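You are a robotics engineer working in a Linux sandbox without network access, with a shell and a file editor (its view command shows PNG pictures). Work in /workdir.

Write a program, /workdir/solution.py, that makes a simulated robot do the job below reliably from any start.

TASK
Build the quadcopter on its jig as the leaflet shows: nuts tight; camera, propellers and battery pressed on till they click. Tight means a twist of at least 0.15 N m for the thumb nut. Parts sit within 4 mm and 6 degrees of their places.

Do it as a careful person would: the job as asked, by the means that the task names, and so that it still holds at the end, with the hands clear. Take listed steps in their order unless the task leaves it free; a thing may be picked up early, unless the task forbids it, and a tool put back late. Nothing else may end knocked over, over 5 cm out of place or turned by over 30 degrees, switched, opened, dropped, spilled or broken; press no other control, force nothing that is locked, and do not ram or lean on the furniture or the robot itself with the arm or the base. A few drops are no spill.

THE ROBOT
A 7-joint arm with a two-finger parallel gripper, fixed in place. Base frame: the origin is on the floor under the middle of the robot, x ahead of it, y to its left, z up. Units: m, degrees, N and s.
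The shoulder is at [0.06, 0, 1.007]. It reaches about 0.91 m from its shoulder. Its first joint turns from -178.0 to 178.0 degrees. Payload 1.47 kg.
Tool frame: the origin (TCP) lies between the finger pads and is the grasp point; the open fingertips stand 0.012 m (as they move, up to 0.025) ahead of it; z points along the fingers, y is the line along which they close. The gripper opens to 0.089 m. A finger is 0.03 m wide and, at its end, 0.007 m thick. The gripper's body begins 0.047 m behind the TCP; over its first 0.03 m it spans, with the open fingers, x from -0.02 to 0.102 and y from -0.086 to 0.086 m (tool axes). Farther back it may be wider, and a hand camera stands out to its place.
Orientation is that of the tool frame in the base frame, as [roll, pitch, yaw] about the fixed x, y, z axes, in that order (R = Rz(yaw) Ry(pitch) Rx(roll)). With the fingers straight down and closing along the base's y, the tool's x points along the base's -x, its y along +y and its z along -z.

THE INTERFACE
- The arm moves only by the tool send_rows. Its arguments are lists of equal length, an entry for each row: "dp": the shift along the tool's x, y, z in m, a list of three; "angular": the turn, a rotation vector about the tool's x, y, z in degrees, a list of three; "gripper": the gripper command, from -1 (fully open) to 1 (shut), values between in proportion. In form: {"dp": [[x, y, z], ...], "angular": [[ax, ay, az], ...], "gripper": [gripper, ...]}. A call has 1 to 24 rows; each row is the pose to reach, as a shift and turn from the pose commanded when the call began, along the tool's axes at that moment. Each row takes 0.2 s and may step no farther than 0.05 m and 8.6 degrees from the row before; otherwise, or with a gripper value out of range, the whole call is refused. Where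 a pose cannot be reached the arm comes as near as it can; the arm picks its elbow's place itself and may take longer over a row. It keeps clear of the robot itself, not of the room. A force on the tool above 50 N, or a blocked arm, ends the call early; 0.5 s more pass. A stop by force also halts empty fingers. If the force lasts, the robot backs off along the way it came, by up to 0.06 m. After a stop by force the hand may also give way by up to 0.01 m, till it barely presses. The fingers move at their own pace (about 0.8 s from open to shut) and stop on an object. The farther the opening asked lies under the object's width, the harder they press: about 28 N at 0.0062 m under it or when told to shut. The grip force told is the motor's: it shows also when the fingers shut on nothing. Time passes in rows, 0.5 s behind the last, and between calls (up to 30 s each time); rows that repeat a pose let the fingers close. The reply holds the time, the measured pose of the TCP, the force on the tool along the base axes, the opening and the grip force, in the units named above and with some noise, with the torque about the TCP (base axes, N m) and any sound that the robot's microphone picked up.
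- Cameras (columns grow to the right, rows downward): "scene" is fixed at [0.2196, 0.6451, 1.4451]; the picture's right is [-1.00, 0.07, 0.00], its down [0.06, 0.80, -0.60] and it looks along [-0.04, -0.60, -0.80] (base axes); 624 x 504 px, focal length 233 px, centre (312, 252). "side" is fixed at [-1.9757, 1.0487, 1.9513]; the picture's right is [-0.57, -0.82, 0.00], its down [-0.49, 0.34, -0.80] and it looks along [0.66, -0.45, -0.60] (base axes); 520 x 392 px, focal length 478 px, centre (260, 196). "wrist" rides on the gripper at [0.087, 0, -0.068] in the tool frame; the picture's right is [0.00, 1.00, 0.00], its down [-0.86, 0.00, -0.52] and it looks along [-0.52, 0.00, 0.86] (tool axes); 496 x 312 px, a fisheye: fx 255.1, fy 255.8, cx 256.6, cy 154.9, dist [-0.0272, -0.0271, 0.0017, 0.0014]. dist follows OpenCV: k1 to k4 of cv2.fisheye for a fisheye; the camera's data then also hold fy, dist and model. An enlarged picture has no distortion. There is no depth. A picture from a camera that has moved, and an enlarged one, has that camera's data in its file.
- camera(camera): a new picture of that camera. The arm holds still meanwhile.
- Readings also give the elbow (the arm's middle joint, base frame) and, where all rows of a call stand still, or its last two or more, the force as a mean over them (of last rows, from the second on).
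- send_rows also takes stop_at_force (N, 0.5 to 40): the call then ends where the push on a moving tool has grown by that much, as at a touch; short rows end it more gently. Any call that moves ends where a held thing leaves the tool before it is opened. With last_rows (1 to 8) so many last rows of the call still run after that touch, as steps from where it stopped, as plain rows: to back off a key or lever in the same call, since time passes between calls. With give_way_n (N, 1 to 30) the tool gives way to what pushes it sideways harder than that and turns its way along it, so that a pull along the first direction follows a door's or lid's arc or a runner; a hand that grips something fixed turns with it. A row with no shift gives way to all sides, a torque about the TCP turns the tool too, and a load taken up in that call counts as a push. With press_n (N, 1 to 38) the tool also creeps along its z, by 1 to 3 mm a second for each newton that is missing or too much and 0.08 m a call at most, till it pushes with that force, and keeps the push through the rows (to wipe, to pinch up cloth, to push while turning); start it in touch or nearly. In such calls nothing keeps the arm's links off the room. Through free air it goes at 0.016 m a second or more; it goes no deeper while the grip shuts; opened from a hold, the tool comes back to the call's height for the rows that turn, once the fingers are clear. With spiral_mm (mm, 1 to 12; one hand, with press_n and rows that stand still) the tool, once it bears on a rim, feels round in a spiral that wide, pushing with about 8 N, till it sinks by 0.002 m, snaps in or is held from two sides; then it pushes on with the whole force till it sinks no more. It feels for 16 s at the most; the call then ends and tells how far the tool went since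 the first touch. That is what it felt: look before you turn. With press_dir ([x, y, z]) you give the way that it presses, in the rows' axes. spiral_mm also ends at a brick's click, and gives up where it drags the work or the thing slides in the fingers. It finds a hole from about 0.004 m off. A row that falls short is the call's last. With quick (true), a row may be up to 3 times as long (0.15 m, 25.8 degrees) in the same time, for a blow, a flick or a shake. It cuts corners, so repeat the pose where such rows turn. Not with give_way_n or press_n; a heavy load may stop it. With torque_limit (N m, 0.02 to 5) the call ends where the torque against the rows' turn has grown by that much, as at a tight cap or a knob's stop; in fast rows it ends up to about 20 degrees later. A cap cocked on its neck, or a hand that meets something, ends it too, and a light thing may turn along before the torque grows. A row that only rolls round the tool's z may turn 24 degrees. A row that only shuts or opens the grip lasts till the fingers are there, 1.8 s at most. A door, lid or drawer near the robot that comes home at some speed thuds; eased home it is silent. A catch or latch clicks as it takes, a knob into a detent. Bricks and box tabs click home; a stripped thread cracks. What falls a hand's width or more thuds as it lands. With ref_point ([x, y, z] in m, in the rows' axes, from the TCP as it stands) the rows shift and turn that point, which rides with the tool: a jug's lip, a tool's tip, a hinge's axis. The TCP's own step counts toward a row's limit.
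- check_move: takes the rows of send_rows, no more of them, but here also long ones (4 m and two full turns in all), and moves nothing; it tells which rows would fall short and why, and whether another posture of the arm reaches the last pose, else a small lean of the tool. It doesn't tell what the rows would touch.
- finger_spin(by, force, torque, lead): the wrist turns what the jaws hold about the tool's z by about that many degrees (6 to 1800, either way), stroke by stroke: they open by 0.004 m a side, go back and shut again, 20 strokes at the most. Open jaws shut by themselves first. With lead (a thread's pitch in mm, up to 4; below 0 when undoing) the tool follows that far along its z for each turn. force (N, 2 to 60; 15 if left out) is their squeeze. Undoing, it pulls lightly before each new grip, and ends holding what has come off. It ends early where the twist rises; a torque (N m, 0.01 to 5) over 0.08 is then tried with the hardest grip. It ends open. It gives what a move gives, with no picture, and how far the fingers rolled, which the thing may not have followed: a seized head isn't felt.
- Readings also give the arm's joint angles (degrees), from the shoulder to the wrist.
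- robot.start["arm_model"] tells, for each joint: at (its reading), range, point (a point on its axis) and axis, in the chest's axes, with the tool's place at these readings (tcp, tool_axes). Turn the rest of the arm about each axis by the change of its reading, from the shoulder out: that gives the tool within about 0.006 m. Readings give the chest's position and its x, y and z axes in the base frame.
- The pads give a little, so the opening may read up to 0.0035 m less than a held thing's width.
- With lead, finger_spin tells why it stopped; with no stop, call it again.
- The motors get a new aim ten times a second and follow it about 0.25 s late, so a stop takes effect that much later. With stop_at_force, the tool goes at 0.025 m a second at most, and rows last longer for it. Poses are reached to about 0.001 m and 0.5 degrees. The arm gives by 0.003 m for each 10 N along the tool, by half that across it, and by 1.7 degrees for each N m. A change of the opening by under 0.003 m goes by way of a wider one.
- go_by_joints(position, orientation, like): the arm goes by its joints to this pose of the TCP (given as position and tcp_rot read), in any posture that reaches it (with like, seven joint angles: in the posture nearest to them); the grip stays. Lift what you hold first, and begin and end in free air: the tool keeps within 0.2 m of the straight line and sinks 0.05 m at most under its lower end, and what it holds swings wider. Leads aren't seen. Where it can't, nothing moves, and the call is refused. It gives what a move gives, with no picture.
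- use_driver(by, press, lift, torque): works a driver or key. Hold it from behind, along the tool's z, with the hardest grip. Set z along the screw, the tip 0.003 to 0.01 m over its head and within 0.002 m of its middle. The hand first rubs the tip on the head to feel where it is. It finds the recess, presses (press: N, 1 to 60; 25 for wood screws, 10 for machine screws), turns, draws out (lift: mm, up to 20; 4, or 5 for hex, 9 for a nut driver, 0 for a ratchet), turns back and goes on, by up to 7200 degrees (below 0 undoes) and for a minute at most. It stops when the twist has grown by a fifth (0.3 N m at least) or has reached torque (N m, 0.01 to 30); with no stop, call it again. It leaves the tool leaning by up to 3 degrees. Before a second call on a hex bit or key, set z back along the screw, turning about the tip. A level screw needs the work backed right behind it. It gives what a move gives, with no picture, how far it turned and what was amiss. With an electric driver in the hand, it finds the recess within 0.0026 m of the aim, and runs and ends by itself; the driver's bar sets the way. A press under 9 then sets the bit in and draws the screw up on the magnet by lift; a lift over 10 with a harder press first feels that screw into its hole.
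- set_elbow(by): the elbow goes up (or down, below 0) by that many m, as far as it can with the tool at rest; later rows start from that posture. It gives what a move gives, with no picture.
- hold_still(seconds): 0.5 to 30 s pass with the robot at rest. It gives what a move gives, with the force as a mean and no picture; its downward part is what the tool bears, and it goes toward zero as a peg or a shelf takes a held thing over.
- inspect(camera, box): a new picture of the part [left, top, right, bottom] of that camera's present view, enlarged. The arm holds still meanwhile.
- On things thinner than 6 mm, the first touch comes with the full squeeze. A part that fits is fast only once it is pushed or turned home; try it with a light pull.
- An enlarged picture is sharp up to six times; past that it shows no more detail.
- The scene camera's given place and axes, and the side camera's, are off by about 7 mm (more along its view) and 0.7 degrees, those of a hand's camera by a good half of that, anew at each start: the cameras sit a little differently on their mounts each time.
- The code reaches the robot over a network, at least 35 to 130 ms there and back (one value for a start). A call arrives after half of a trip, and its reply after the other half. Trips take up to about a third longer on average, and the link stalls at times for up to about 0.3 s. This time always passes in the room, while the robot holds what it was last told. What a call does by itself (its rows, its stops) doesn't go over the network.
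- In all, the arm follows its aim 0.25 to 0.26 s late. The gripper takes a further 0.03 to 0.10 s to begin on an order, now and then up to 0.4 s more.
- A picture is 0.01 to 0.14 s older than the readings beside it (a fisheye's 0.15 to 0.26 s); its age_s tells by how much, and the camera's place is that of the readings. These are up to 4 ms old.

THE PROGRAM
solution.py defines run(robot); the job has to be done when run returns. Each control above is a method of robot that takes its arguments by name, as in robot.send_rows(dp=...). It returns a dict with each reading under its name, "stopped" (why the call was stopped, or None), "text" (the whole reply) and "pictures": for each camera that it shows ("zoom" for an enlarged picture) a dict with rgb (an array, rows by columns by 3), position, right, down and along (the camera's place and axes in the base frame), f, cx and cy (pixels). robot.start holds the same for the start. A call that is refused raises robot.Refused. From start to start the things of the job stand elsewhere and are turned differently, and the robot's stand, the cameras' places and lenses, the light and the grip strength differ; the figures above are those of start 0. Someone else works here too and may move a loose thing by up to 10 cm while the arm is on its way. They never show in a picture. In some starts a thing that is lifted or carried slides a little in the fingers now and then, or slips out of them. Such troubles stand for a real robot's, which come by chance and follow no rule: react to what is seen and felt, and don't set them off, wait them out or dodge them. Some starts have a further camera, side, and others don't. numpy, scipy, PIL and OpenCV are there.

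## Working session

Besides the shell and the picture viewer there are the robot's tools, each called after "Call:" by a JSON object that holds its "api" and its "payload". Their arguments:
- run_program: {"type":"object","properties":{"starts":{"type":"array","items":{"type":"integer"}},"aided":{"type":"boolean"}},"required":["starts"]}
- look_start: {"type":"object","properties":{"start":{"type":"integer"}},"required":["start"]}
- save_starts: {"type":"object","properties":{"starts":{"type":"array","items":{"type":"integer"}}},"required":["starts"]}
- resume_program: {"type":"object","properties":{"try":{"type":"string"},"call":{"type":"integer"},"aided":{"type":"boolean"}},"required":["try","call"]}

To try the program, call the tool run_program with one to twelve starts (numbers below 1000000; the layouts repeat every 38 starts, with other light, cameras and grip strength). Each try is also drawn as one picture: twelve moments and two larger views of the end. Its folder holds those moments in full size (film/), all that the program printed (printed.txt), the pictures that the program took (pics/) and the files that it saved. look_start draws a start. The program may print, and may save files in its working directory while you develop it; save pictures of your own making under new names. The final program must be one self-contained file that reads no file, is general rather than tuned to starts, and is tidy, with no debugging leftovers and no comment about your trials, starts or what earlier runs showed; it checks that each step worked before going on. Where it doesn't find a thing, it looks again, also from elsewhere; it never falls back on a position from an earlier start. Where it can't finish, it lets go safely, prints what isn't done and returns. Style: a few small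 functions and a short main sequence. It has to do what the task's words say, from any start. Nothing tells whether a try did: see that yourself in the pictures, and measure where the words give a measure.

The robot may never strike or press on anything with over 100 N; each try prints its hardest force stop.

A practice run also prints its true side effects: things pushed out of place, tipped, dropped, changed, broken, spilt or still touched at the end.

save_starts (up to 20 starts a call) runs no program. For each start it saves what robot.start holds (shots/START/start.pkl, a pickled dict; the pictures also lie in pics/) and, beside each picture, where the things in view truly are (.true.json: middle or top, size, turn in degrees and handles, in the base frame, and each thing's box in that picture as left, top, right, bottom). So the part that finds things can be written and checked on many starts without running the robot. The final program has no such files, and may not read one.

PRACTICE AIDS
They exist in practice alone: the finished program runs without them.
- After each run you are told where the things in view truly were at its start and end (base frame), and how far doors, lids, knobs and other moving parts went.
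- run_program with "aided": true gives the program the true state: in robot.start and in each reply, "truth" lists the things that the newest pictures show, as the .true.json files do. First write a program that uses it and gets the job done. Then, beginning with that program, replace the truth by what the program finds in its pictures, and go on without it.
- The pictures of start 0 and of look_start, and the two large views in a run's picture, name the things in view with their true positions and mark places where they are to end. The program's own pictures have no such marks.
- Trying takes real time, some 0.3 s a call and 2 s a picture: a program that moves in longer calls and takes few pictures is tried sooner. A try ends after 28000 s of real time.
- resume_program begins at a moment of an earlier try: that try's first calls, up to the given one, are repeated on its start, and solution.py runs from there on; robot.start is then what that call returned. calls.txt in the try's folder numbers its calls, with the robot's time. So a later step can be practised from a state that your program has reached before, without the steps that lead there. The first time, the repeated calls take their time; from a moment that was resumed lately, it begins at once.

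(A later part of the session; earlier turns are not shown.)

```bash
cd /workdir && cat src/a_geom.py src/b_parts.py
```

```text
import functools
import itertools
import math
import re
from collections import namedtuple

import cv2
import numpy as np
import scipy.linalg
from scipy.spatial import ConvexHull, cKDTree
from scipy.spatial.transform import Rotation

UP = np.array([0.0, 0.0, 1.0])
FLIP = np.diag([1.0, -1, -1, 1])
COLOURS = ["any", "table", "tan", "black", "grey", "white", "steel", "navy",
           "red", "orange", "gold", "brass", "yellow", "green", "teal", "blue", "purple"]


# ---------------------------------------------------------------- poses (4 x 4, mm and degrees)

def unit(v):
    return v / np.maximum(np.linalg.norm(v, axis=-1, keepdims=True), 1e-9)


def wrap(angle):
    return (angle + 180) % 360 - 180


def pose(shift=(0, 0, 0), turn=(0, 0, 0)):
    """A pose, or a stack of them, from a shift and a rotation vector."""
    shift, turn = np.broadcast_arrays(np.asarray(shift, float), np.asarray(turn, float))
    T = np.tile(np.eye(4), shift.shape[:-1] + (1, 1))
    T[..., :3, :3] = Rotation.from_rotvec(np.radians(turn)).as_matrix()
    T[..., :3, 3] = shift
    return T


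def at(x=0.0, y=0.0, z=0.0, yaw=0.0):
    return pose((x, y, z), (0, 0, yaw))


def from_axes(x, y, z, origin):
    return np.vstack([np.column_stack([x, y, z, origin]), [0, 0, 0, 1]])


def inv(T):
    return np.linalg.inv(T)


def carry(T, points):
    points = np.asarray(points)
    origin = T[..., None, :3, 3] if points.ndim > 1 else T[..., :3, 3]
    return points @ np.swapaxes(T[..., :3, :3], -1, -2) + origin


def turn_of(T):
    return Rotation.from_matrix(T[..., :3, :3]).as_rotvec(degrees=True)


def shifted(T, shift):
    T = T.copy()
    T[..., :3, 3] += shift
    return T


def distance(A, B):
    return np.linalg.norm((A - B)[..., :3, 3], axis=-1)


def angle_between(A, B):
    return np.linalg.norm(turn_of(inv(A) @ B), axis=-1)


def camera_pose(picture):
    axes = Rotation.from_matrix(np.column_stack([picture[k] for k in ("right", "down", "along")])).as_matrix()
    return from_axes(*axes.T, np.array(picture["position"]) * 1000)


def bearing(v):
    return np.degrees(np.arctan2(v[..., 1], v[..., 0]))


def tilt_of(T):
    return np.degrees(np.arccos(np.clip(T[..., 2, 2], -1, 1)))


# ---------------------------------------------------------------- shapes made of convex solids

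class Solid:
    """The convex hull of some corners, in one colour."""

    def __init__(self, colour, corners):
        self.colour = colour
        _, first = np.unique(np.round(corners, 6), axis=0, return_index=True)
        self.corners = np.asarray(corners, float)[np.sort(first)]
        hull = ConvexHull(self.corners)
        self.planes = np.unique(np.round(hull.equations, 6), axis=0)
        self.middle = (self.corners.min(0) + self.corners.max(0)) / 2
        self.radius = np.linalg.norm(self.corners - self.middle, axis=1).max()
        edges = {}
        for face, others, plane in zip(hull.simplices, hull.neighbors, hull.equations):
            for k, other in enumerate(others):
                if plane[:3] @ hull.equations[other, :3] < 0.9999:
                    edges[tuple(sorted(np.delete(face, k)))] = plane[:3], hull.equations[other, :3]
        self.edges = np.array([[*self.corners[list(e)], *edges[e]] for e in sorted(edges)])

    def moved(self, T):
        return Solid(self.colour, carry(T, self.corners))


def block(colour, x, y, length, width, z0, z1, r=0.0, bevel=0.0, under=0.0):
    """An upright block with corners rounded by r, and bevels at its top and under it."""
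    count = 32 if r > 8 else 24 if r > 2.6 else 12
    a = (np.arange(count) + 0.5) * 2 * math.pi / count
    way = np.column_stack([np.cos(a), np.sin(a)]) / math.cos(0.75 * math.pi / count)
    corners = []
    for z, inset in ((z0, under), (z0 + under, 0), (z1 - bevel, 0), (z1, bevel)):
        arc = max(r - inset, 0)
        ring = np.sign(way) * (np.array([length, width]) / 2 - inset - arc) + arc * way
        corners += [(x + u, y + v, z) for u, v in ring]
    return Solid(colour, corners)


def disc(colour, x, y, diameter, z0, z1, bevel=0.0, under=0.0):
    return block(colour, x, y, diameter, diameter, z0, z1, diameter / 2, bevel, under)


def hole(x, y, diameter, z):
    return disc("any", x, y, diameter, z, z + 0.02)


def patch(colour, outline, z):
    return Solid(colour, [(x, y, z + dz) for x, y in outline for dz in (0, 0.03)])


def first_hit(solids, origin, rays):
    """How far along each unit ray the first solid lies, and which one it is (-1 for none)."""
    depth, index = np.full(len(rays), np.inf), np.full(len(rays), -1)
    for k, solid in enumerate(solids):
        to = solid.middle - origin
        near = np.flatnonzero((rays @ to) ** 2 > to @ to - solid.radius ** 2)
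        if len(near):
            slope = rays[near] @ solid.planes[:, :3].T
            t = -(solid.planes @ [*origin, 1]) / np.where(slope == 0, 1e-12, slope)
            enter = np.where(slope < 0, t, 0).max(1)
            hit = (enter < np.where(slope < 0, np.inf, t).min(1)) & (enter < depth[near])
            depth[near[hit]], index[near[hit]] = enter[hit], k
    return depth, index


class Shape:
    """Solids in one frame, with points spread along their edges."""
    WAYS = unit(np.array([w for w in itertools.product(range(-2, 3), repeat=3) if max(map(abs, w)) == 2], float))

    def __init__(self, solids):
        self.solids = solids
        self.colours = np.array([COLOURS.index(s.colour) for s in solids] + [0])
        self.corners = np.vstack([s.corners for s in solids])
        self.low, self.high = self.corners.min(0), self.corners.max(0)
        self.middle = (self.low + self.high) / 2
        self.radius = np.linalg.norm(self.corners - self.middle, axis=1).max()
        edges = np.vstack([s.edges for s in solids])
        length = np.linalg.norm(edges[:, 1] - edges[:, 0], axis=1)
        reach = np.cumsum(length)
        marks = np.arange(0.3, reach[-1], math.sqrt(self.radius) / 5)
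        k = np.searchsorted(reach, marks)
        self.along = unit(edges[k, 1] - edges[k, 0])
        self.points = edges[k, 1] - self.along * (reach[k] - marks)[:, None]
        self.normals = edges[k, 2:]
        _, few = np.unique(np.round(self.points / 3), axis=0, return_index=True)
        self.skin = self.points[few]
        self.pairs = np.zeros((len(self.WAYS), 2, 96, 3), np.float32)
        self.pair_colours = np.zeros((len(self.WAYS), 96), int)

    def outline(self, eye):
        """The edge points seen from the eye: index, outward direction, and the colours inside and outside."""
        to = self.points - eye
        facing = np.einsum("nij,nj->ni", self.normals, to) < 0
        sharp = np.sum(self.normals[:, 0] * self.normals[:, 1], 1) < 0.8
        k = np.flatnonzero((facing[:, 0] != facing[:, 1]) | (facing[:, 0] & sharp))
        out = unit(np.cross(self.along[k], to[k]))
        out *= np.sign(np.sum(out * self.normals[k].sum(1), 1))[:, None]
        depth, hit = first_hit(self.solids, eye, unit(np.vstack([to[k] - 0.15 * out, to[k] + 0.15 * out])))
        inside, outside = self.colours[hit].reshape(2, -1)
        seen = depth[len(k):] > np.linalg.norm(to[k], axis=1) - 0.6
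        seen &= (np.abs(np.sum(self.along[k] * unit(to[k]), 1)) < 0.97) & (inside + outside > 0)
        seen &= (inside != outside) | (inside != COLOURS.index("black"))
        flip = inside == 0
        out[flip] *= -1
        return k[seen], out[seen], np.where(flip, outside, inside)[seen], np.where(flip, 0, outside)[seen]

    def pairs_from(self, eyes):
        """For each eye, pairs of points on both sides of the colour borders, and the colour on the inner side."""
        ways = np.argmax((eyes - self.middle) @ self.WAYS.T, 1)
        for way in set(ways[self.pair_colours[ways, 0] == 0]):
            eye = self.middle + (200 + 3 * self.radius) * self.WAYS[way]
            k, out, inside, outside = self.outline(eye)
            pick = np.flatnonzero(inside != outside)
            pick = pick[np.arange(96) * 37 % 96 * len(pick) // 96]
            points, out, inside = self.points[k[pick]], out[pick], inside[pick]
            span = (0.12 + np.arange(96) * 0.618 % 1 * 0.4) * math.sqrt(self.radius)
            for side, sign in enumerate((-1, 1)):
                _, hit = first_hit(self.solids, eye, unit(points + sign * span[:, None] * out - eye))
                fitting = (self.colours[hit] == inside) == (sign < 0)
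                self.pairs[way, side] = points + sign * np.where(fitting, span, 0.6)[:, None] * out
            self.pair_colours[way] = inside
        return ways


# ---------------------------------------------------------------- the kit (x to the front, z up from a part's underside)

SIGNS = (-1, 1)
CORNERS = list(itertools.product(SIGNS, SIGNS))
ALL_ROUND = range(0, 360, 15)
ACROSS, ALONG = (0, 180), (90, 270)

# Two opposite faces: their middle, the headings they run along, their distance, length and height,
# how much they are liked for a grip, and how far past them the fingertips may reach.
Faces = namedtuple("Faces", "middle headings width length height merit past", defaults=[0, 4])


class Kind:
    """A sort of thing: its shape, the colour it is found by, where it may be held, how many turns leave it the same,
    how else it may lie, how unsteadily, the colour of its base, and from what lean it rights itself."""

    def __init__(self, name, solids, key, faces=(), turns=1, rests=(), loose=1.0, ground=None, rights=20):
        self.name, self.shape, self.key, self.faces = name, Shape(solids), key, faces
        self.loose, self.ground, self.rights = loose, ground, rights
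        self.rests = [np.eye(4)] * max(2 * len(rests), 1) + [pose(turn=turn) for turn in rests]
        self.twins = pose(turn=np.outer(np.arange(turns) * 360 / turns, UP))

    def unrest(self, poses):
        """A small penalty for leaning away from the ways in which the thing lies by itself."""
        ups = np.array([R[2, :3] for R in self.rests])
        if len(self.twins) > 2:
            off = np.abs(np.arccos(np.clip(poses[:, 2, 2:3], -1, 1)) - np.arccos(ups[:, 2]))
        else:
            off = np.arccos(np.clip(poses[:, 2, :3] @ ups.T, -1, 1))
        return (0.07 * off + 0.3 * np.maximum(off - 0.45, 0) + 0.02 * (ups[:, 2] < 1)).min(1)

    def apart(self, A, B):
        """How far the points of the thing lie apart in two poses, on average."""
        points = self.shape.skin[::5]
        return np.linalg.norm(carry(A @ self.twins, points) - carry(B, points), axis=2).mean(1).min()


class Thing:
    def __init__(self, kind, T, loose=True):
        self.kind, self.shape, self.T, self.loose = kind, kind.shape, T, loose
        self.parked, self.tries = False, 0

    @property
    def middle(self):
        return carry(self.T, self.shape.middle)

    @property
    def skin(self):
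        return carry(self.T, self.shape.skin)


def wall(colour, x, y, yaw, length, thickness, z0, z1, lead):
    """A guide wall whose inner face stands at x, y and has a lead-in at its top."""
    section = (0, z0), (thickness, z0), (thickness, z1), (lead, z1), (0, z1 - 1.3 * lead)
    return Solid(colour, carry(at(x, y, 0, yaw), [(u, s * length / 2, z) for s in SIGNS for u, z in section]))


def board(name, colour, extras):
    solids = [block(colour, 0, 0, 41, 41, 3.2, 4.8, r=3), *extras,
              *[block("any", 0, 18 * s, 16, 5, 4.8, 8) for s in SIGNS],
              *[disc("brass", 15.25 * a, 15.25 * b, 7.5, 0, 8) for a, b in CORNERS],
              *[hole(15.25 * a, 15.25 * b, 4.5, 8) for a, b in CORNERS]]
    return Kind(name, solids, colour, [Faces((0, 0, 4.5), ACROSS, 41, 34, 3)], loose=0.5)


def motor_arm(colour):
    solids = [block("black", -50.2, 0, 80.5, 14, 0, 6, r=2), disc("black", 0, 0, 27.6, 0, 6),
              disc("steel", 0, 0, 22, 6, 9.4), disc(colour, 0, 0, 24, 9.4, 20.1, bevel=0.8),
              disc("steel", 0, 0, 4, 20.1, 30, bevel=0.8), block("white", -47.5, 0, 5, 8, 6, 8.5),
              hole(-84.5, 0, 4.3, 6), hole(-66.5, 0, 4.3, 6)]
    faces = [Faces((x, 0, 3), ACROSS, 14, 40, 6, (x + 33) / 100) for x in (-33, -44, -60)]
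    faces += [Faces((0, 0, 14.5), ALL_ROUND, 24, 2, 10, -0.3)]
    return Kind(f"{colour} motor arm", solids, colour, faces, rests=[(95, 0, 0), (-95, 0, 0)], rights=34)


def propeller(colour, pitch):
    outline = (5, 2.5), (10, 4.8), (16, 6.6), (23, 7.5), (30, 7.1), (37, 6.3), (43, 5), (48, 2)
    blade = carry(pose((0, 0, 4.4), (pitch, 0, 0)), [(x, a * y, b / 2) for x, y in outline for a, b in CORNERS])
    solids = [disc(colour, 0, 0, 13.9, 0, 8.6), hole(0, 0, 5.4, 8.6),
              Solid(colour, blade), Solid(colour, blade * [-1, -1, 1])]
    faces = [Faces((0, 0, 4.3), ACROSS, 14, 2, 8.6), *[Faces((24 * s, 0, 2.4), ACROSS, 14, 2, 2, -1.2) for s in SIGNS]]
    return Kind(f"{colour} propeller", solids, colour, faces, turns=2)


JIG = Kind("jig", [
    block("grey", 6, 0, 195, 195, -8, 0, bevel=0.5), block("blue", 11, 0, 122, 40, 0, 9.5),
    patch("yellow", [(88, 15.6), (88, -15.6), (101.8, 0)], 0),
    wall("blue", 80.4, 0, 0, 24, 4, 0, 14.7, 1.5), wall("blue", -58.4, 0, 180, 24, 4, 0, 14.7, 1.5),
    *[wall("blue", 8 + 58 * a, 29.4 * b, 90 * b, 10, 4, 0, 14.7, 1.5) for a, b in CORNERS],
    *[disc("blue", 66 * a, 76 * b, 22, 0, 12.5, bevel=0.4) for a, b in CORNERS]], "blue", loose=0, ground="grey")
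CARDS = [
    Kind("arm card", [
        block("tan", 0, 0, 270, 255, 0, 6),
        *[disc("black", x, 65 * s, 3.3, 6, 14) for x in (-100, -35) for s in SIGNS],
        *[block("black", x, 65 * s + y, 10, width, 6, 15.5) for x in (40, 105) for s in SIGNS
          for y, width in ((-22, 6), (38, 20))]], "tan", loose=0),
    Kind("plate card", [
        block("tan", 0, 0, 309, 247, 0, 6),
        *[disc("black", 125, y, 4, 6, 15) for y in (-95, -45, 15, 75)],
        *[block("black", x, y, 8, width, 6, 15.3) for x in (-107, -43) for y, width in ((-89.5, 40), (-3.5, 28), (77, 26))],
        *[block("tan", 52, y, 22, 22, 6, 12) for y in (-92, -20)]], "tan", loose=0)]

BOTTOM = Kind("bottom plate", [
    block("black", 11, 0, 138, 58, 0, 3, r=7.5),
    *[disc("steel", x * a, y * b, 3, 3, 8.6, bevel=0.6) for x, y in ((12, 11), (23.55, 24.8)) for a, b in CORNERS],
    *[disc("steel", 44 * s, 0, 5, 3, 49, bevel=1) for s in SIGNS],
    *[wall("orange", 68, 9.9 * s, 90 * s, 18, 2.7, 3, 10.8, 1) for s in SIGNS],
    *[wall("orange", 68 + 10.2 * s, 0, 90 - 90 * s, 18, 1.7, 3, 7.8, 0.8) for s in SIGNS]], "orange",
    [*[Faces((x, 0, 1.5), ACROSS, 58, 40, 3, -abs(x - 11) / 100) for x in (11, -8, 32)],
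     Faces((44, 0, 31), ALL_ROUND, 5, 2, 34, -0.5), Faces((-44, 0, 31), ALL_ROUND, 5, 2, 34, -0.8)])
CLAMP = Kind("clamp plate", [
    block("grey", 0, 0, 108, 44, 0, 3, r=5.2), *[hole(44 * s, 0, 5.6, 3) for s in SIGNS],
    *[disc("steel", 15.25 * a, 15.25 * b, 3, 3, 21.8, bevel=1) for a, b in CORNERS]], "grey",
    [*[Faces((x, 0, 1.5), ACROSS, 44, 40, 3, -abs(x) / 100) for x in (0, -18, 18, -34, 34)],
     *[Faces((15.25 * s, 0, 12), ACROSS, 33.5, 2, 16, -0.6) for s in SIGNS],
     *[Faces((0, 15.25 * s, 12), ALONG, 33.5, 2, 16, -0.6) for s in SIGNS]], turns=2)
TOP = Kind("top plate", [
    block("black", 0, 0, 116, 42, 0, 3, r=7.2), *[hole(44 * s, 0, 5.7, 3) for s in SIGNS],
    *[wall("orange", 0, 15.35 * s, 90 * s, 36, 3.1, 3, 9, 1.2) for s in SIGNS],
    *[wall("orange", 27.35 * s, 0, 90 - 90 * s, 20, 3.1, 3, 6.5, 1) for s in SIGNS]], "orange",
    [Faces((0, 0, 1.5), ACROSS, 42, 40, 3), Faces((0, 0, 6), ACROSS, 37, 36, 6, -0.3)], turns=2)
SPEED_BOARD = board("speed controller", "green", [
    disc("navy", 0, 0, 7, 0, 13.7).moved(pose((-19.8, 0, 4.8), (0, -90, 0))),
    *[block("black", 9 * a, 6 * b, 5.7, 4.5, 4.8, 5.7) for a in (-1, 0, 1) for b in (-1.5, -0.5, 0.5, 1.5)]])
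FLIGHT_BOARD = board("flight controller", "purple", [
    block("black", -4, 0, 12.2, 12.2, 4.8, 5.8), block("steel", 6, 0, 4, 4, 4.8, 4.85),
    patch("steel", [(7.8, 6.3), (7.8, -6.3), (16.2, 0)], 4.8)])
ARMS = {colour: motor_arm(colour) for colour in ("yellow", "red")}
PROPELLERS = {"yellow": propeller("yellow", -20), "red": propeller("red", 20)}
CAMERA = Kind("camera", [
    block("white", 0, 0, 18, 19, 0, 20, r=0.9, bevel=0.5, under=0.5),
    disc("black", 0, 0, 12.2, 8, 18, bevel=0.5).moved(pose((0, 0, 12.6), (0, 90, 0)))], "white",
    [Faces((0, 0, 10), ACROSS, 19, 16, 18), Faces((4.5, 0, 12.6), ALONG, 27, 8, 9, -0.6)])
SLEEVE = Kind("sleeve", [disc("teal", 0, 0, 11.9, 0, 23.8), hole(0, 0, 6.7, 23.8)], "teal",
              [Faces((0, 0, 12), ALL_ROUND, 12, 2, 23)], turns=12, rests=[(90, 0, 0)], rights=8)
NUT = Kind("thumb nut", [disc("gold", 0, 0, 13.5, 0, 4.2), disc("gold", 0, 0, 23.8, 4.2, 13), hole(0, 0, 5.7, 13)],
           "gold", [Faces((0, 0, 8.6), ALL_ROUND, 24, 2, 8.6, past=-0.8)], turns=12, rests=[(50, 0, 0)])
BATTERY = Kind("battery", [block("blue", 0, 0, 54, 30, 0, 23.6, r=2, bevel=1.2, under=1.2)], "blue",
               [Faces((0, 0, 12), ACROSS, 30, 48, 20), Faces((0, 0, 12), ALONG, 54, 26, 20, -0.3)], turns=2)

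# The leaflet's steps: a part's seat on the bottom plate, the step whose part carries it, how far it is guided
# there, from how high it may slide home by itself, how high it may stand before it is made fast, and how that is done.
Step = namedtuple("Step", "kind seat host guided drop snug fix", defaults=[0, 1.2, None])
ON_JIG = at(z=9.5)
MOTORS = [(colour, at(66.3 * a, 75.8 * b, 3, math.degrees(math.atan2(13.8 * b, 11.55 * a))))
          for colour, a, b in (("yellow", -1, -1), ("red", -1, 1), ("red", 1, -1), ("yellow", 1, 1))]
STEPS = [Step(BOTTOM, at(), None, 5.2),
         *[Step(ARMS[colour], seat, 0, 5.6) for colour, seat in MOTORS],
         Step(CLAMP, at(z=9), 0, 40, 4),
         Step(SPEED_BOARD, at(z=12), 5, 19, 3),
         Step(FLIGHT_BOARD, at(z=20), 5, 11, 3),
         Step(CAMERA, at(68, 0, 3), 0, 7.8, 0, 3.5, "click"),
         *[Step(SLEEVE, at(44 * s, 0, 12), 0, 37, 12) for s in SIGNS],
         Step(TOP, at(z=36), 0, 13, 3),
         *[Step(NUT, at(44 * s, 0, 39), 0, 10, 0, 11, "screw") for s in SIGNS],
         *[Step(PROPELLERS[colour], seat @ at(z=20.1), 1 + k, 10, 0, 6, "click") for k, (colour, seat) in enumerate(MOTORS)],
         Step(BATTERY, at(z=39), 11, 6, 0, 3, "click")]
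SEARCH_ORDER = [SPEED_BOARD, FLIGHT_BOARD, BOTTOM, TOP, BATTERY, SLEEVE, *PROPELLERS.values(), *ARMS.values(), NUT,
                CLAMP, CAMERA]
```

```bash
cd /workdir && cat src/c_arm.py src/d_vision.py
```

```text
# ---------------------------------------------------------------- the arm and the room it has

SHOULDER = np.array([60.0, 0.0, 1007.0])
HAND_CAMERA = from_axes((0, 1, 0), (-0.856, 0, -0.517), (-0.517, 0, 0.856), (86.7, 0, -68.4))
FULL_OPEN = 89.0


class Trouble(Exception):
    """A step did not work out."""


def tip_reach(opening):
    """How far the fingertips stand ahead of the TCP; they swing on 55 mm links."""
    return np.sqrt(55 ** 2 - (opening / 2 - 9) ** 2) - 30


def finger_boxes(opening):
    """The fingers and their links as (x0, x1, y0, y1, z0, z1) in the tool frame."""
    y, z = opening / 2, tip_reach(opening)
    one = [(-16, 16, y, y + 7, z - 15, z), (-16, 16, y, y + 13, z - 43, z - 15),
           (-20, 20, y, y + 19, z - 55, z - 43), (-20, 20, y, y + 38, -77, z - 55)]
    return one + [(x0, x1, -y1, -y0, z0, z1) for x0, x1, y0, y1, z0, z1 in one]


BODY_BOXES = [(-22, 22, -60, 60, -77, -47), (-38, 38, -60, 60, -135, -77), (70, 103, -18, 18, -105, -55),
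              (-70, -38, -22, 22, -135, -85), (-50, 50, -50, 50, -185, -135), (-75, 75, -75, 75, -300, -185)]


def box_points(boxes, step):
    """Points on the leading faces and the long edges of boxes."""
    points = []
    for x0, x1, y0, y1, z0, z1 in boxes:
        def span(a, b, gap):
            return np.linspace(a, b, int((b - a) / gap) + 2)
        points += itertools.product(span(x0, x1, step), span(y0, y1, step), [z1])
        points += itertools.product((x0, x1), (y0, y1), span(z0, z1, 2 * step))
    return np.array(points)


@functools.lru_cache(64)
def finger_points(opening):
    boxes = finger_boxes(opening)
    return np.vstack([box_points(boxes[::4], 3.6), box_points(boxes[1::4] + boxes[2::4] + boxes[3::4], 8)])


BODY_POINTS = np.vstack([box_points(BODY_BOXES[:4], 14), box_points(BODY_BOXES[4:], 80)])


def finger_solids(opening):
    return [Solid("hand", list(itertools.product(b[:2], b[2:4], b[4:]))) for b in finger_boxes(opening)]


def posture(T):
    """For tool poses, with the elbow up: whether they can be reached, the arm's stretch and its last joint."""
    z = T[..., :3, 2]
    flange = T[..., :3, 3] - 246.8 * z - SHOULDER
    forearm = out = unit(flange * [1, 1, 0])
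    for _ in range(4):
        ahead = unit(forearm - z * np.sum(forearm * z, -1, keepdims=True))
        wrist = flange - 76 * ahead
        stretch = np.linalg.norm(wrist, axis=-1)
        bend = np.arccos(np.clip((351.2 ** 2 + stretch ** 2 - 297.7 ** 2) / (702.4 * stretch), -1, 1))
        rise = (np.arcsin(wrist[..., 2] / stretch) - bend - 0.2225)[..., None]
        forearm = unit(wrist * [1, 1, 0]) * np.cos(rise) + UP * np.sin(rise)
    roll = np.degrees(np.arctan2(-np.sum(ahead * T[..., :3, 1], -1), np.sum(ahead * T[..., :3, 0], -1)))
    fine = (stretch < 640) & (stretch > 150) & (np.sum(forearm * z, -1) < 0.975) & (np.sum(ahead * out, -1) > 0.2)
    return fine, stretch, roll


def pointing_down(heading, lean=(0, 0, 0)):
    """The tool turned so that its camera stands out toward heading, then leaned by a rotation vector."""
    return pose(turn=lean) @ pose(turn=np.multiply.outer(heading, UP)) @ FLIP


def heading_and_lean(T):
    axis = np.cross(-UP, T[:3, 2])
    lean = unit(axis) * math.degrees(math.atan2(np.linalg.norm(axis), -T[2, 2]))
    return bearing((pose(turn=-lean) @ T)[:3, 0]), lean


def between(A, B, step=45.0, extra_turn=0, turn_step=7.5):
    """Poses from A (left out) to B, near enough to each other to be rows."""
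    (h0, lean0), (h1, lean1) = heading_and_lean(A), heading_and_lean(B)
    turn = wrap(h1 - h0) + extra_turn
    count = max(np.linalg.norm(B[:3, 3] - A[:3, 3]) / step, math.hypot(turn, np.linalg.norm(lean1 - lean0)) / turn_step)
    t = np.linspace(0, 1, int(count) + 2)[1:]
    poses = pointing_down(h0 + turn * t, lean0 + np.outer(t, lean1 - lean0))
    return list(shifted(poses, A[:3, 3] + np.outer(t, B[:3, 3] - A[:3, 3])))


class Relief:
    """The height of whatever stands in the room, on a millimetre grid that starts at the frame's origin."""

    def __init__(self, frame, heights):
        self.frame, self.heights, self.into = frame, heights, inv(frame)

    def cells(self, local):
        index = (local[..., :2] + 0.5).astype(np.int32)
        return tuple(np.clip(index[..., k], 0, self.heights.shape[k] - 1) for k in (0, 1))

    def with_things(self, things):
        heights = self.heights.copy()
        for thing in things:
            for area, top in solid_tops(thing.shape, (self.into @ thing.T).tobytes(), heights.shape):
                np.maximum(heights[area], top, out=heights[area])
        return Relief(self.frame, heights)

    def widened(self, by):
        return Relief(self.frame, cv2.dilate(self.heights, cv2.getStructuringElement(cv2.MORPH_ELLIPSE, (2 * by + 1,) * 2)))

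    def under(self, points):
        return self.heights[self.cells(carry(self.into, points))] + self.frame[2, 3]

    def gap(self, poses, points):
        """The least height of the points over the relief, for each pose."""
        placed = carry((self.into @ poses).astype(np.float32), points.astype(np.float32))
        return (placed[..., 2] - self.heights[self.cells(placed)]).min(-1)


class Room:
    """A relief with a narrow and a wide margin, and the middle of the bench top."""

    def __init__(self, relief, middle):
        self.near, self.wide, self.middle = relief.widened(1), relief.widened(10), middle


@functools.lru_cache(96)
def solid_tops(shape, placement, size):
    """The grid area and the top surface of each of a shape's solids."""
    T, tops = np.frombuffer(placement).reshape(4, 4), []
    for solid in shape.solids:
        corners, planes = carry(T, solid.corners), solid.planes @ inv(T)
        low, high = (np.clip(c[:2], 0, size).astype(int) for c in (corners.min(0), corners.max(0) + 2))
        x, y = np.ogrid[low[0]:high[0], low[1]:high[1]]
        top, bottom = corners[:, 2].max(), corners[:, 2].min()
        for a, b, c, d in planes:
            level = (0.3 * math.hypot(a, b) - d - a * x - b * y) / (c if abs(c) > 1e-6 else 1e-6)
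            top, bottom = (np.minimum(top, level), bottom) if c > -1e-6 else (top, np.maximum(bottom, level))
        tops.append((np.s_[low[0]:high[0], low[1]:high[1]], np.where(top >= bottom, top, -999).astype(np.float32)))
    return tops


class Arm:
    """The robot's controls in millimetres and base-frame poses."""

    def __init__(self, robot):
        self.robot, self.lens = robot, robot.start["pictures"]["wrist"]
        self.grip, self.sounds = -1.0, []
        self.note(robot.start)
        self.mount = inv(self.T) @ camera_pose(self.lens)

    def note(self, reply, aim=None):
        """Take in a reply. Readings scatter about the commanded pose, so that is followed by a running average."""
        self.reply = reply
        self.T = pose(np.array(reply["position"]) * 1000,
                      Rotation.from_euler("xyz", reply["tcp_rot"], degrees=True).as_rotvec(degrees=True))
        self.opening, self.force = reply["opening"] * 1000, np.array(reply["ft_force"])
        self.sounds += [line for line in reply["text"].splitlines() if "sound" in line or "heard" in line]
        if aim is None or reply["stopped"] or distance(aim, self.T) > 2.5 or angle_between(aim, self.T) > 1.5:
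            self.aim, self.doubt = self.T, 1.0
        elif aim is not self.aim:
            doubt = self.doubt + 0.08 + (distance(aim, self.aim) / 150) ** 2
            self.doubt, off = doubt / (1 + doubt), inv(aim) @ self.T
            self.aim = aim @ pose(self.doubt * off[:3, 3], min(self.doubt, 0.5) * turn_of(off))
        return reply["stopped"]

    def rows(self, poses, **options):
        """Send up to 24 poses as rows, and tell why the call stopped early, if it did."""
        steps = inv(self.aim) @ np.array(poses)
        reply = self.robot.send_rows(dp=(steps[:, :3, 3] / 1000).round(6).tolist(), angular=turn_of(steps).round(4).tolist(),
                                     gripper=[self.grip] * len(steps), **options)
        return self.note(reply, None if "press_n" in options or "give_way_n" in options else poses[-1])

    def hold(self, count=2, **options):
        return self.rows([self.aim] * count, **options)

    def follow(self, poses, rest=0, **options):
        poses = list(poses) + [poses[-1]] * rest
        while poses:
            poses = between(self.aim, poses[0], 48)[:-1] + poses
            stopped = self.rows(poses[:22], **options)
            miss = distance(self.T, poses[:22][-1])
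            poses = poses[22:]
            if stopped or miss > 15:
                return stopped or "out of reach"
        return None

    def line(self, T, step=45.0, rest=0, **options):
        return self.follow(between(self.aim, T, step), rest, **options)

    def creep(self, T, stages=3, **options):
        """Go to a near pose in several calls, each of which takes out some of what the arm is off by."""
        for left in range(stages, 0, -1):
            stopped = self.line(shifted(T, (self.aim - T)[:3, 3] * (left - 1) / left), step=4, **options)
            if stopped:
                return stopped
        return None

    def aim_fingers(self, opening):
        self.grip = float(np.clip(1 - 2 * opening / FULL_OPEN, -1, 1))

    def fingers(self, opening):
        self.aim_fingers(opening)
        self.hold()

    def route(self, goal, room, load=np.zeros((0, 3))):
        """The lowest free way to the goal, drawing back toward the middle of the bench if need be; None without one."""
        opening = max(self.opening, FULL_OPEN * (1 - self.grip) / 2)
        points = np.vstack([BODY_POINTS, finger_points(round(opening))[::2], load[::2]])
        roll = self.reply["joint angles"][6]

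        def raised(T, inward, height):
            T = shifted(T, (room.middle - T[:3, 3]) * [inward, inward, 0])
            return shifted(T, UP * max(0, room.middle[2] + height - carry(T, points)[:, 2].min()))

        for first, last in sorted(itertools.product((0, 0.15, 0.3, 0.6, 1), repeat=2), key=sum):
            for extra, height in itertools.product((0, -360, 360), (40, 55, 70, 90, 115)):
                A, B = raised(self.T, first, height), raised(goal, last, height)
                legs = (self.T, A, 0), (A, B, extra), (B, goal, 0)
                poses = np.array([T for a, b, turn in legs for T in between(a, b, 45, turn)])
                fine, stretch, rolls = posture(poses)
                rolls = np.unwrap(rolls, period=360)
                rolls += 360 * round((roll - rolls[0]) / 360)
                if (np.abs(rolls).max() < max(186, abs(rolls[0]) + 3) and stretch.max() < 645
                        and (fine | (stretch > 600))[2:].all()
                        and room.wide.gap(np.array(between(A, B, 12, extra, 3)), points).min() > 8
                        and all(room.near.gap(np.array(between(a, b, 6)), points).min() > -1
                                for (a, b, _), inward in zip(legs[::2], (first, last)) if inward)):
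                    return list(poses)
        return None

    def travel(self, goal, room, load=np.zeros((0, 3))):
        way = self.route(goal, room, load)
        stopped = self.follow(way, rest=2) if way else "there is no free way"
        if stopped:
            raise Trouble(f"the arm did not get to its goal: {stopped}")
        elbow, wrist = np.array(self.reply["elbow"]) * 1000 - SHOULDER, carry(self.T, (0, 0, -247)) - SHOULDER
        if abs(np.cross(unit(wrist * [1, 1, 0]), elbow)[2]) > 110 and abs(posture(self.T)[2]) < 165:
            self.note(self.robot.set_elbow(by=0.3))
            self.line(goal, rest=2)

    def unfold(self, goal):
        """Go to a goal high over the bench, and take the posture with the elbow up there."""
        self.line(shifted(self.T, goal[:3, 3] - self.T[:3, 3]))
        like = [bearing(goal[:3, 3] - SHOULDER), -15, 0, 115, 0, 75, posture(goal)[2]]
        self.note(self.robot.go_by_joints(position=(goal[:3, 3] / 1000).tolist(), like=np.array(like).tolist(),
                                          orientation=Rotation.from_matrix(goal[:3, :3]).as_euler("xyz", degrees=True).tolist()))
        self.line(goal, rest=2)

    def picture(self, points):
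        """An enlarged picture from the hand camera that takes in these points, as far as it sees them."""
        seen = carry(inv(self.T @ self.mount), points)
        seen = seen[:, :2] / np.maximum(seen[:, 2:], 10)
        middle, half = (seen.min(0) + seen.max(0)) / 2, np.ptp(seen, axis=0).max() / 2
        lens = self.lens
        matrix = np.array([[lens["f"], 0, lens["cx"]], [0, lens["fy"], lens["cy"]], [0, 0, 1]])
        corners = middle + half * np.array([[[-1, -1], [-1, 1], [1, -1], [1, 1.0]]])
        u, v = cv2.fisheye.distortPoints(corners, matrix, np.array(lens["dist"]))[0].T
        rows, columns = lens["rgb"].shape[:2]
        box = np.clip([u[:2].max(), v[::2].max(), u[2:].min() + 1, v[1::2].min() + 1], 0, [columns, rows] * 2)
        return self.robot.inspect(camera="wrist", box=[int(b) for b in box])["pictures"]["zoom"]


# ---------------------------------------------------------------- seeing

HUES = {"red": (-23, 9, 0.35), "orange": (1, 8, 0.45), "gold": (15, 5, 0.4), "brass": (20, 11, 0.35),
        "yellow": (23, 7, 0.4), "green": (110, 24, 0.22), "teal": (148, 9, 0.4), "blue": (182, 11, 0.4),
        "purple": (235, 22, 0.2)}
UNSURE = 90
RANDOM = np.random.default_rng(0)


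def ramp(x, zero, one):
    return np.clip((x - zero) / (one - zero), 0, 1)


def chroma(rgb):
    """Brightness, and the colour's place along blue to red and along purple to green."""
    r, g, b = np.moveaxis(rgb, -1, 0)
    value = (r + g + b) / 3
    return value, (r - b) / (value + 50), (g - (r + b) / 2) * 1.155 / (value + 50)


def colour_planes(rgb):
    """How well each pixel fits each of the colours, from 0 to 255."""
    value, warm, green = chroma(rgb)
    strength, hue = np.hypot(warm, green), np.degrees(np.arctan2(green, warm))
    shade = 1 + 0.7 * ramp(value, 110, 30)
    plain = ramp(np.abs(green - 0.02), 0.14, 0.09)

    def band(low, high):
        return plain * ramp(warm / shade, low - 0.02, low + 0.02) * ramp(warm / shade, high + 0.02, high - 0.02)

    planes = {"any": value / 255,
              "table": band(-0.28, -0.112) * ramp(value, 20, 35),
              "tan": band(0.11, 0.27) * ramp(value, 25, 45),
              "black": np.maximum(band(-0.112, 0.13) * ramp(value, 125, 60), ramp(value, 25, 15) * ramp(strength, 0.4, 0.25)),
              "grey": band(-0.112, 0.06) * ramp(value, 30, 60),
              "white": band(-0.07, 0.125) * ramp(value, 60, 110),
              "steel": band(-0.12, 0.13),
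              "navy": ramp(value, 100, 50) * ramp(warm, 0.05, -0.1)}
    for name, (middle, width, least) in HUES.items():
        planes[name] = ramp(np.abs(wrap(hue - middle)), width + 5, width - 2) * ramp(strength, least - 0.1, least + 0.1)
    return (np.array([planes[name] for name in COLOURS]) * 255).astype(np.uint8)


def white_balance(picture):
    """The gains that give the bench top its usual blue-grey in this camera."""
    rgb = picture["rgb"].reshape(-1, 3).astype(np.float32)
    value, warm, green = chroma(rgb)
    top = rgb[(warm > -0.32) & (warm < -0.105) & (np.abs(green - 0.02) < 0.08) & (value > 70) & (value < 160)]
    if len(top) < 200:
        return np.ones(3, np.float32)
    gains = np.array([0.86, 1.02, 1.12], np.float32) / np.median(top / top.mean(1, keepdims=True), axis=0)
    return gains / gains.mean()


class View:
    """A picture without distortion, and where it was taken from."""

    def __init__(self, picture, T, gains):
        self.T, self.gains, self.f, self.centre = T, gains, picture["f"], np.array([picture["cx"], picture["cy"]]) - 0.5
        rgb = cv2.GaussianBlur(picture["rgb"].astype(np.float32), (0, 0), 0.7) * gains
        self.planes = colour_planes(rgb)
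        self.rgb = np.clip(rgb + 0.5, 0, 255).astype(np.uint8)
        self.size = np.array(self.rgb.shape[1::-1])
        self.hidden = np.pad(np.zeros(self.size[::-1] - 4, bool), 2, constant_values=True)
        self.eye, self.in_front, self.claims = self.T[:3, 3], [], {}

    def project(self, points, T=np.eye(4)):
        seen = carry((inv(self.T) @ T).astype(np.asarray(points).dtype), points)
        return seen[..., :2] * (self.f / np.maximum(seen[..., 2:], 5)) + self.centre.astype(seen.dtype)

    def rays(self, pixels):
        return unit(np.column_stack([(pixels - self.centre) / self.f, np.ones(len(pixels))])) @ self.T[:3, :3].T

    def cells(self, pixels):
        x, y = np.moveaxis((pixels + 0.5).astype(np.int32), -1, 0)
        return np.clip(y, 0, self.size[1] - 1), np.clip(x, 0, self.size[0] - 1)

    def shows(self, points):
        return ~self.hidden[self.cells(self.project(points))]

    def mask(self, solids, T, grow=2):
        mask = np.zeros(self.size[::-1], np.uint8)
        for solid in solids:
            hull = cv2.convexHull(np.clip(self.project(solid.corners, T), -9999, 9999).round().astype(np.int32))
            cv2.fillConvexPoly(mask, hull, 1)
        return cv2.dilate(mask, np.ones((2 * grow + 1,) * 2, np.uint8)) > 0

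    def claim(self, thing):
        """The pixels that this thing accounts for."""
        key = thing.kind.name, thing.T.tobytes()
        if key not in self.claims:
            self.claims[key] = False
            if self.shows(thing.skin).any():
                for colour in {s.colour for s in thing.shape.solids} - {"any", "tan", thing.kind.ground}:
                    solids = [s for s in thing.shape.solids if s.colour == colour]
                    self.claims[key] |= self.mask(solids, thing.T, 3) & (self.planes[COLOURS.index(colour)] > 25)
        return self.claims[key]

    def unexplained(self, things):
        """The colour planes, with what is hidden or belongs to these things marked as unsure."""
        taken = self.hidden.copy()
        for thing in things:
            taken |= self.claim(thing)
        planes = self.planes.copy()
        np.copyto(planes[1:], UNSURE, where=taken)
        return planes


def likeness(shape, poses, view, planes, count=96):
    """For each pose, how well the shape's colour borders agree with the picture, from 0 to 1."""
    eyes = np.einsum("nji,nj->ni", poses[:, :3, :3], view.eye - poses[:, :3, 3])
    ways = shape.pairs_from(eyes)
    y, x = view.cells(view.project(shape.pairs[ways, :, :count].reshape(len(poses), -1, 3), poses))
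    cell = (y * view.size[0] + x).reshape(len(poses), 2, count)
    fit = planes.ravel()[cell + shape.pair_colours[ways, None, :count] * planes[0].size] / np.float32(255)
    value = planes.ravel()[cell].astype(np.float32)
    contrast = np.minimum(np.abs(value[:, 0] - value[:, 1]) * 4 / (value[:, 0] + 30), 1)
    return np.mean(fit[:, 0] * (0.25 + 0.75 * np.maximum(1 - fit[:, 1], 0.8 * contrast)), 1)


def jiggled(poses, middle, eye, size, free):
    """Poses shaken about the shape's middle, most of all along the line of sight."""
    count, centres = len(poses), carry(poses, middle)
    size = size * RANDOM.uniform(0.2, 1.3, (count, 1))
    shift = RANDOM.normal(size=(count, 3)) * size * [1, 1, 0]
    shift += unit(centres - eye) * RANDOM.normal(size=(count, 1)) * size * free[0]
    turn = RANDOM.normal(size=(count, 3)) * size * free[1:]
    return pose(centres + shift, turn) @ shifted(poses, -centres)


def climb(score, T, middle, eye, size, free, rounds=9):
    """The best pose near T by a shrinking random search, and its score."""
    poses = T[None]
    for k in range(rounds):
        trial = jiggled(poses[RANDOM.integers(len(poses), size=160)], middle, eye, size * 0.8 ** k, free)
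        poses = np.concatenate([poses, trial])
        scores = score(poses)
        order = np.argsort(-scores)[:8]
        poses = poses[order]
    return poses[0], scores[order[0]]


def find_edges(shape, T, view, reach, others):
    """Where the picture's edges lie beside the shape's: points, image normals, offsets in pixels and weights."""
    k, out, inside, outside = shape.outline(carry(inv(T), view.eye))
    points = carry(T, shape.points[k])
    seen = view.shows(points)
    for solids, frame in others:
        to = carry(inv(frame), points) - carry(inv(frame), view.eye)
        seen &= first_hit(solids, carry(inv(frame), view.eye), unit(to))[0] > np.linalg.norm(to, axis=1) - 1.5
    k, out, inside, outside, points = k[seen], out[seen], inside[seen], outside[seen], points[seen]
    if not len(k):
        return points, np.zeros((0, 2)), np.zeros(0), np.zeros(0)
    pixels = view.project(points)
    normals = unit(view.project(shape.points[k] + 0.1 * shape.along[k], T) - pixels)[:, ::-1] * [1, -1]
    normals *= np.sign(np.sum(normals * (view.project(shape.points[k] + 0.1 * out, T) - pixels), 1))[:, None]
    steps = np.arange(-reach - 4, reach + 5)
    line = (pixels[:, None] + steps[:, None] * normals[:, None]).astype(np.float32)
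    rgb = cv2.remap(view.rgb.astype(np.float32), line, None, cv2.INTER_LINEAR, borderMode=cv2.BORDER_REPLICATE)
    slope = np.linalg.norm(rgb[:, 4:-2] - rgb[:, 2:-4], axis=2)
    before, here, after = slope[:, :-2], slope[:, 1:-1], slope[:, 2:]
    fit = view.planes[(inside[:, None], *view.cells(line))] / 255
    inner, outer = (fit[:, :-8] + fit[:, 1:-7] + fit[:, 2:-6]) / 3, (fit[:, 8:] + fit[:, 7:-1]) / 2
    strength = here / (rgb[:, 4:-4].mean(2) + 30) * (here >= before) * (here > after)
    merit = np.sqrt(ramp(strength, 0.03, 0.5)) * (0.1 + 0.9 * inner) * (1 - 0.5 * outer * (inside != outside)[:, None])
    best = np.arange(len(k)), np.argmax(merit * np.exp(-(steps[4:-4] / (reach + 1)) ** 2), 1)
    a, b, c = before[best], here[best], after[best]
    offsets = steps[4:-4][best[1]] + np.clip(0.5 * (a - c) / np.minimum(a - 2 * b + c, -1e-6), -1, 1)
    return points, normals, offsets, merit[best] * np.where(inside == outside, 0.5, 1)


def refine(shape, T, views, spread, others=(), prior=None, pivot=None, reaches=(10, 7, 5, 3, 2, 2), mount=1e-4):
    """Fit the pose to the edges in the views, and tell what share of the edges was found.

    It may stray from the prior by about spread (shifts and turns, in the pivot's axes). With a mount of some
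    millimetres, the camera's place on the hand is fitted too and the views are moved with it."""
    prior = T if prior is None else prior
    pivot = at(*carry(T, shape.middle)) if pivot is None else pivot
    nudges = pose(np.eye(6)[:, :3] * 1e-3, np.eye(6)[:, 3:] * 1e-3)
    firmness = np.diag(1 / np.array([*spread, *[mount] * 3, *[mount / 5] * 3]) ** 2)
    for reach in reaches:
        rows = []
        for view in views:
            points, normals, offset, merit = find_edges(shape, T, view, reach, [*others, *view.in_front])
            moves = np.concatenate([pivot @ nudges @ inv(pivot), view.T @ inv(nudges) @ inv(view.T)])
            slopes = np.sum((view.project(points, moves) - view.project(points)) * normals, 2).T * 1e3
            error = 0.4 + 0.08 * view.f / np.linalg.norm(pivot[:3, 3] - view.eye)
            rows.append((slopes, offset, merit, merit * 60 / max(len(merit), 100) / error ** 2))
        J, offset, merit, weight = (np.concatenate(column) for column in zip(*rows))
        drift = inv(pivot) @ T @ inv(prior) @ pivot
        drift, step = np.concatenate([drift[:3, 3], turn_of(drift), np.zeros(6)]), np.zeros(12)
        for _ in range(6):
            trust = weight / (1 + ((offset - J @ step) / (0.35 * reach)) ** 2) ** 2
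            step = np.linalg.solve(J.T @ (J * trust[:, None]) + firmness + np.eye(12) * 0.02,
                                   J.T @ (trust * offset) - firmness @ drift)
        T = pivot @ pose(step[:3], step[3:6]) @ inv(pivot) @ T
        for view in views if mount > 0.1 else ():
            view.T[:] = view.T @ pose(step[6:9], step[9:])
    found = (np.abs(offset - J @ step) < 1.8) * np.minimum(merit * 5, 1)
    return T, found.sum() / max(len(found), 20)


def guesses(kind, view, pixels, ground, count):
    """Random resting poses that put a point of the kind's key colour on one of the pixels."""
    solids = [s for s in kind.shape.solids if s.colour == kind.key]
    ends = np.vstack([s.corners[RANDOM.integers(len(s.corners), size=(40, 2))] for s in solids])
    ends = ends[RANDOM.integers(len(ends), size=count)]
    marks = ends[:, 0] + (ends[:, 1] - ends[:, 0]) * RANDOM.random((count, 1))
    rests = np.array([shifted(R, -UP * carry(R, kind.shape.corners)[:, 2].min()) for R in kind.rests])
    loose = RANDOM.random((count, 1)) ** 2 * kind.loose
    poses = (pose(turn=RANDOM.normal(size=(count, 3)) * loose * [18, 18, 0])
             @ pose(turn=np.outer(RANDOM.uniform(0, 360, count), UP)) @ rests[RANDOM.integers(len(rests), size=count)])
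    marks = carry(poses, marks[:, None])[:, 0]
    rays, spots = view.rays(pixels[RANDOM.integers(len(pixels), size=count)]), view.eye[None]
    for _ in range(2):
        height = ground(spots) + np.maximum(marks[:, 2], 0) + 12 * loose[:, 0]
        spots = view.eye + rays * ((height - view.eye[2]) / np.minimum(rays[:, 2], -0.1))[:, None]
    return shifted(poses, spots - marks)


def distinct(kind, poses, scores, count):
    """The best poses that differ from each other, with their scores."""
    order = np.argsort(-scores)[:12 * count]
    poses, scores = poses[order], scores[order]
    marks = carry(poses[:, None] @ kind.twins[::max(len(kind.twins) // 6, 1)], np.array([kind.shape.low, kind.shape.high]))
    chosen, free = [], np.ones(len(poses), bool)
    while free.any() and len(chosen) < count:
        chosen.append(np.argmax(free))
        free &= np.linalg.norm(marks - marks[chosen[-1], 0], axis=3).max(2).min(1) > 0.3 * kind.shape.radius
    return poses[chosen], scores[chosen]


def best_guesses(kind, view, planes, pixels, ground, count):
    """A few different poses that fit these pixels best, with their scores."""
    def score(poses, samples):
        return np.concatenate([likeness(kind.shape, poses[k:k + 2000], view, planes, samples)
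                               for k in range(0, len(poses), 2000)]) - kind.unrest(poses)

    poses = guesses(kind, view, pixels, ground, count)
    poses = poses[np.argsort(-score(poses, 16))[:count // 8]]
    poses, scores = distinct(kind, poses, score(poses, 48), 48)
    free = (1, 2, 2, 2) if kind.loose else (4, 0, 0, 0.6)
    for size in (4, 3, 2.5, 2, 1.5):
        trials = np.concatenate([poses, jiggled(np.tile(poses, (24, 1, 1)), kind.shape.middle, view.eye, size, free)])
        scores = score(trials, 48).reshape(25, -1)
        poses = trials[np.argmax(scores, 0) * len(poses) + np.arange(len(poses))]
    return list(zip(*distinct(kind, poses, score(poses, 96), 4)[::-1]))


def key_pixels(kind, planes, most=1e9):
    """The pixels in patches of the kind's key colour; large patches are thinned out to this many."""
    mask = cv2.morphologyEx((planes[COLOURS.index(kind.key)] > 140).astype(np.uint8), cv2.MORPH_OPEN, np.ones((2, 2)))
    _, labels, stats, _ = cv2.connectedComponentsWithStats(mask)
    return np.argwhere(mask * RANDOM.random(mask.shape) > np.maximum(1 - most / stats[labels, 4], 0))[:, ::-1]
```

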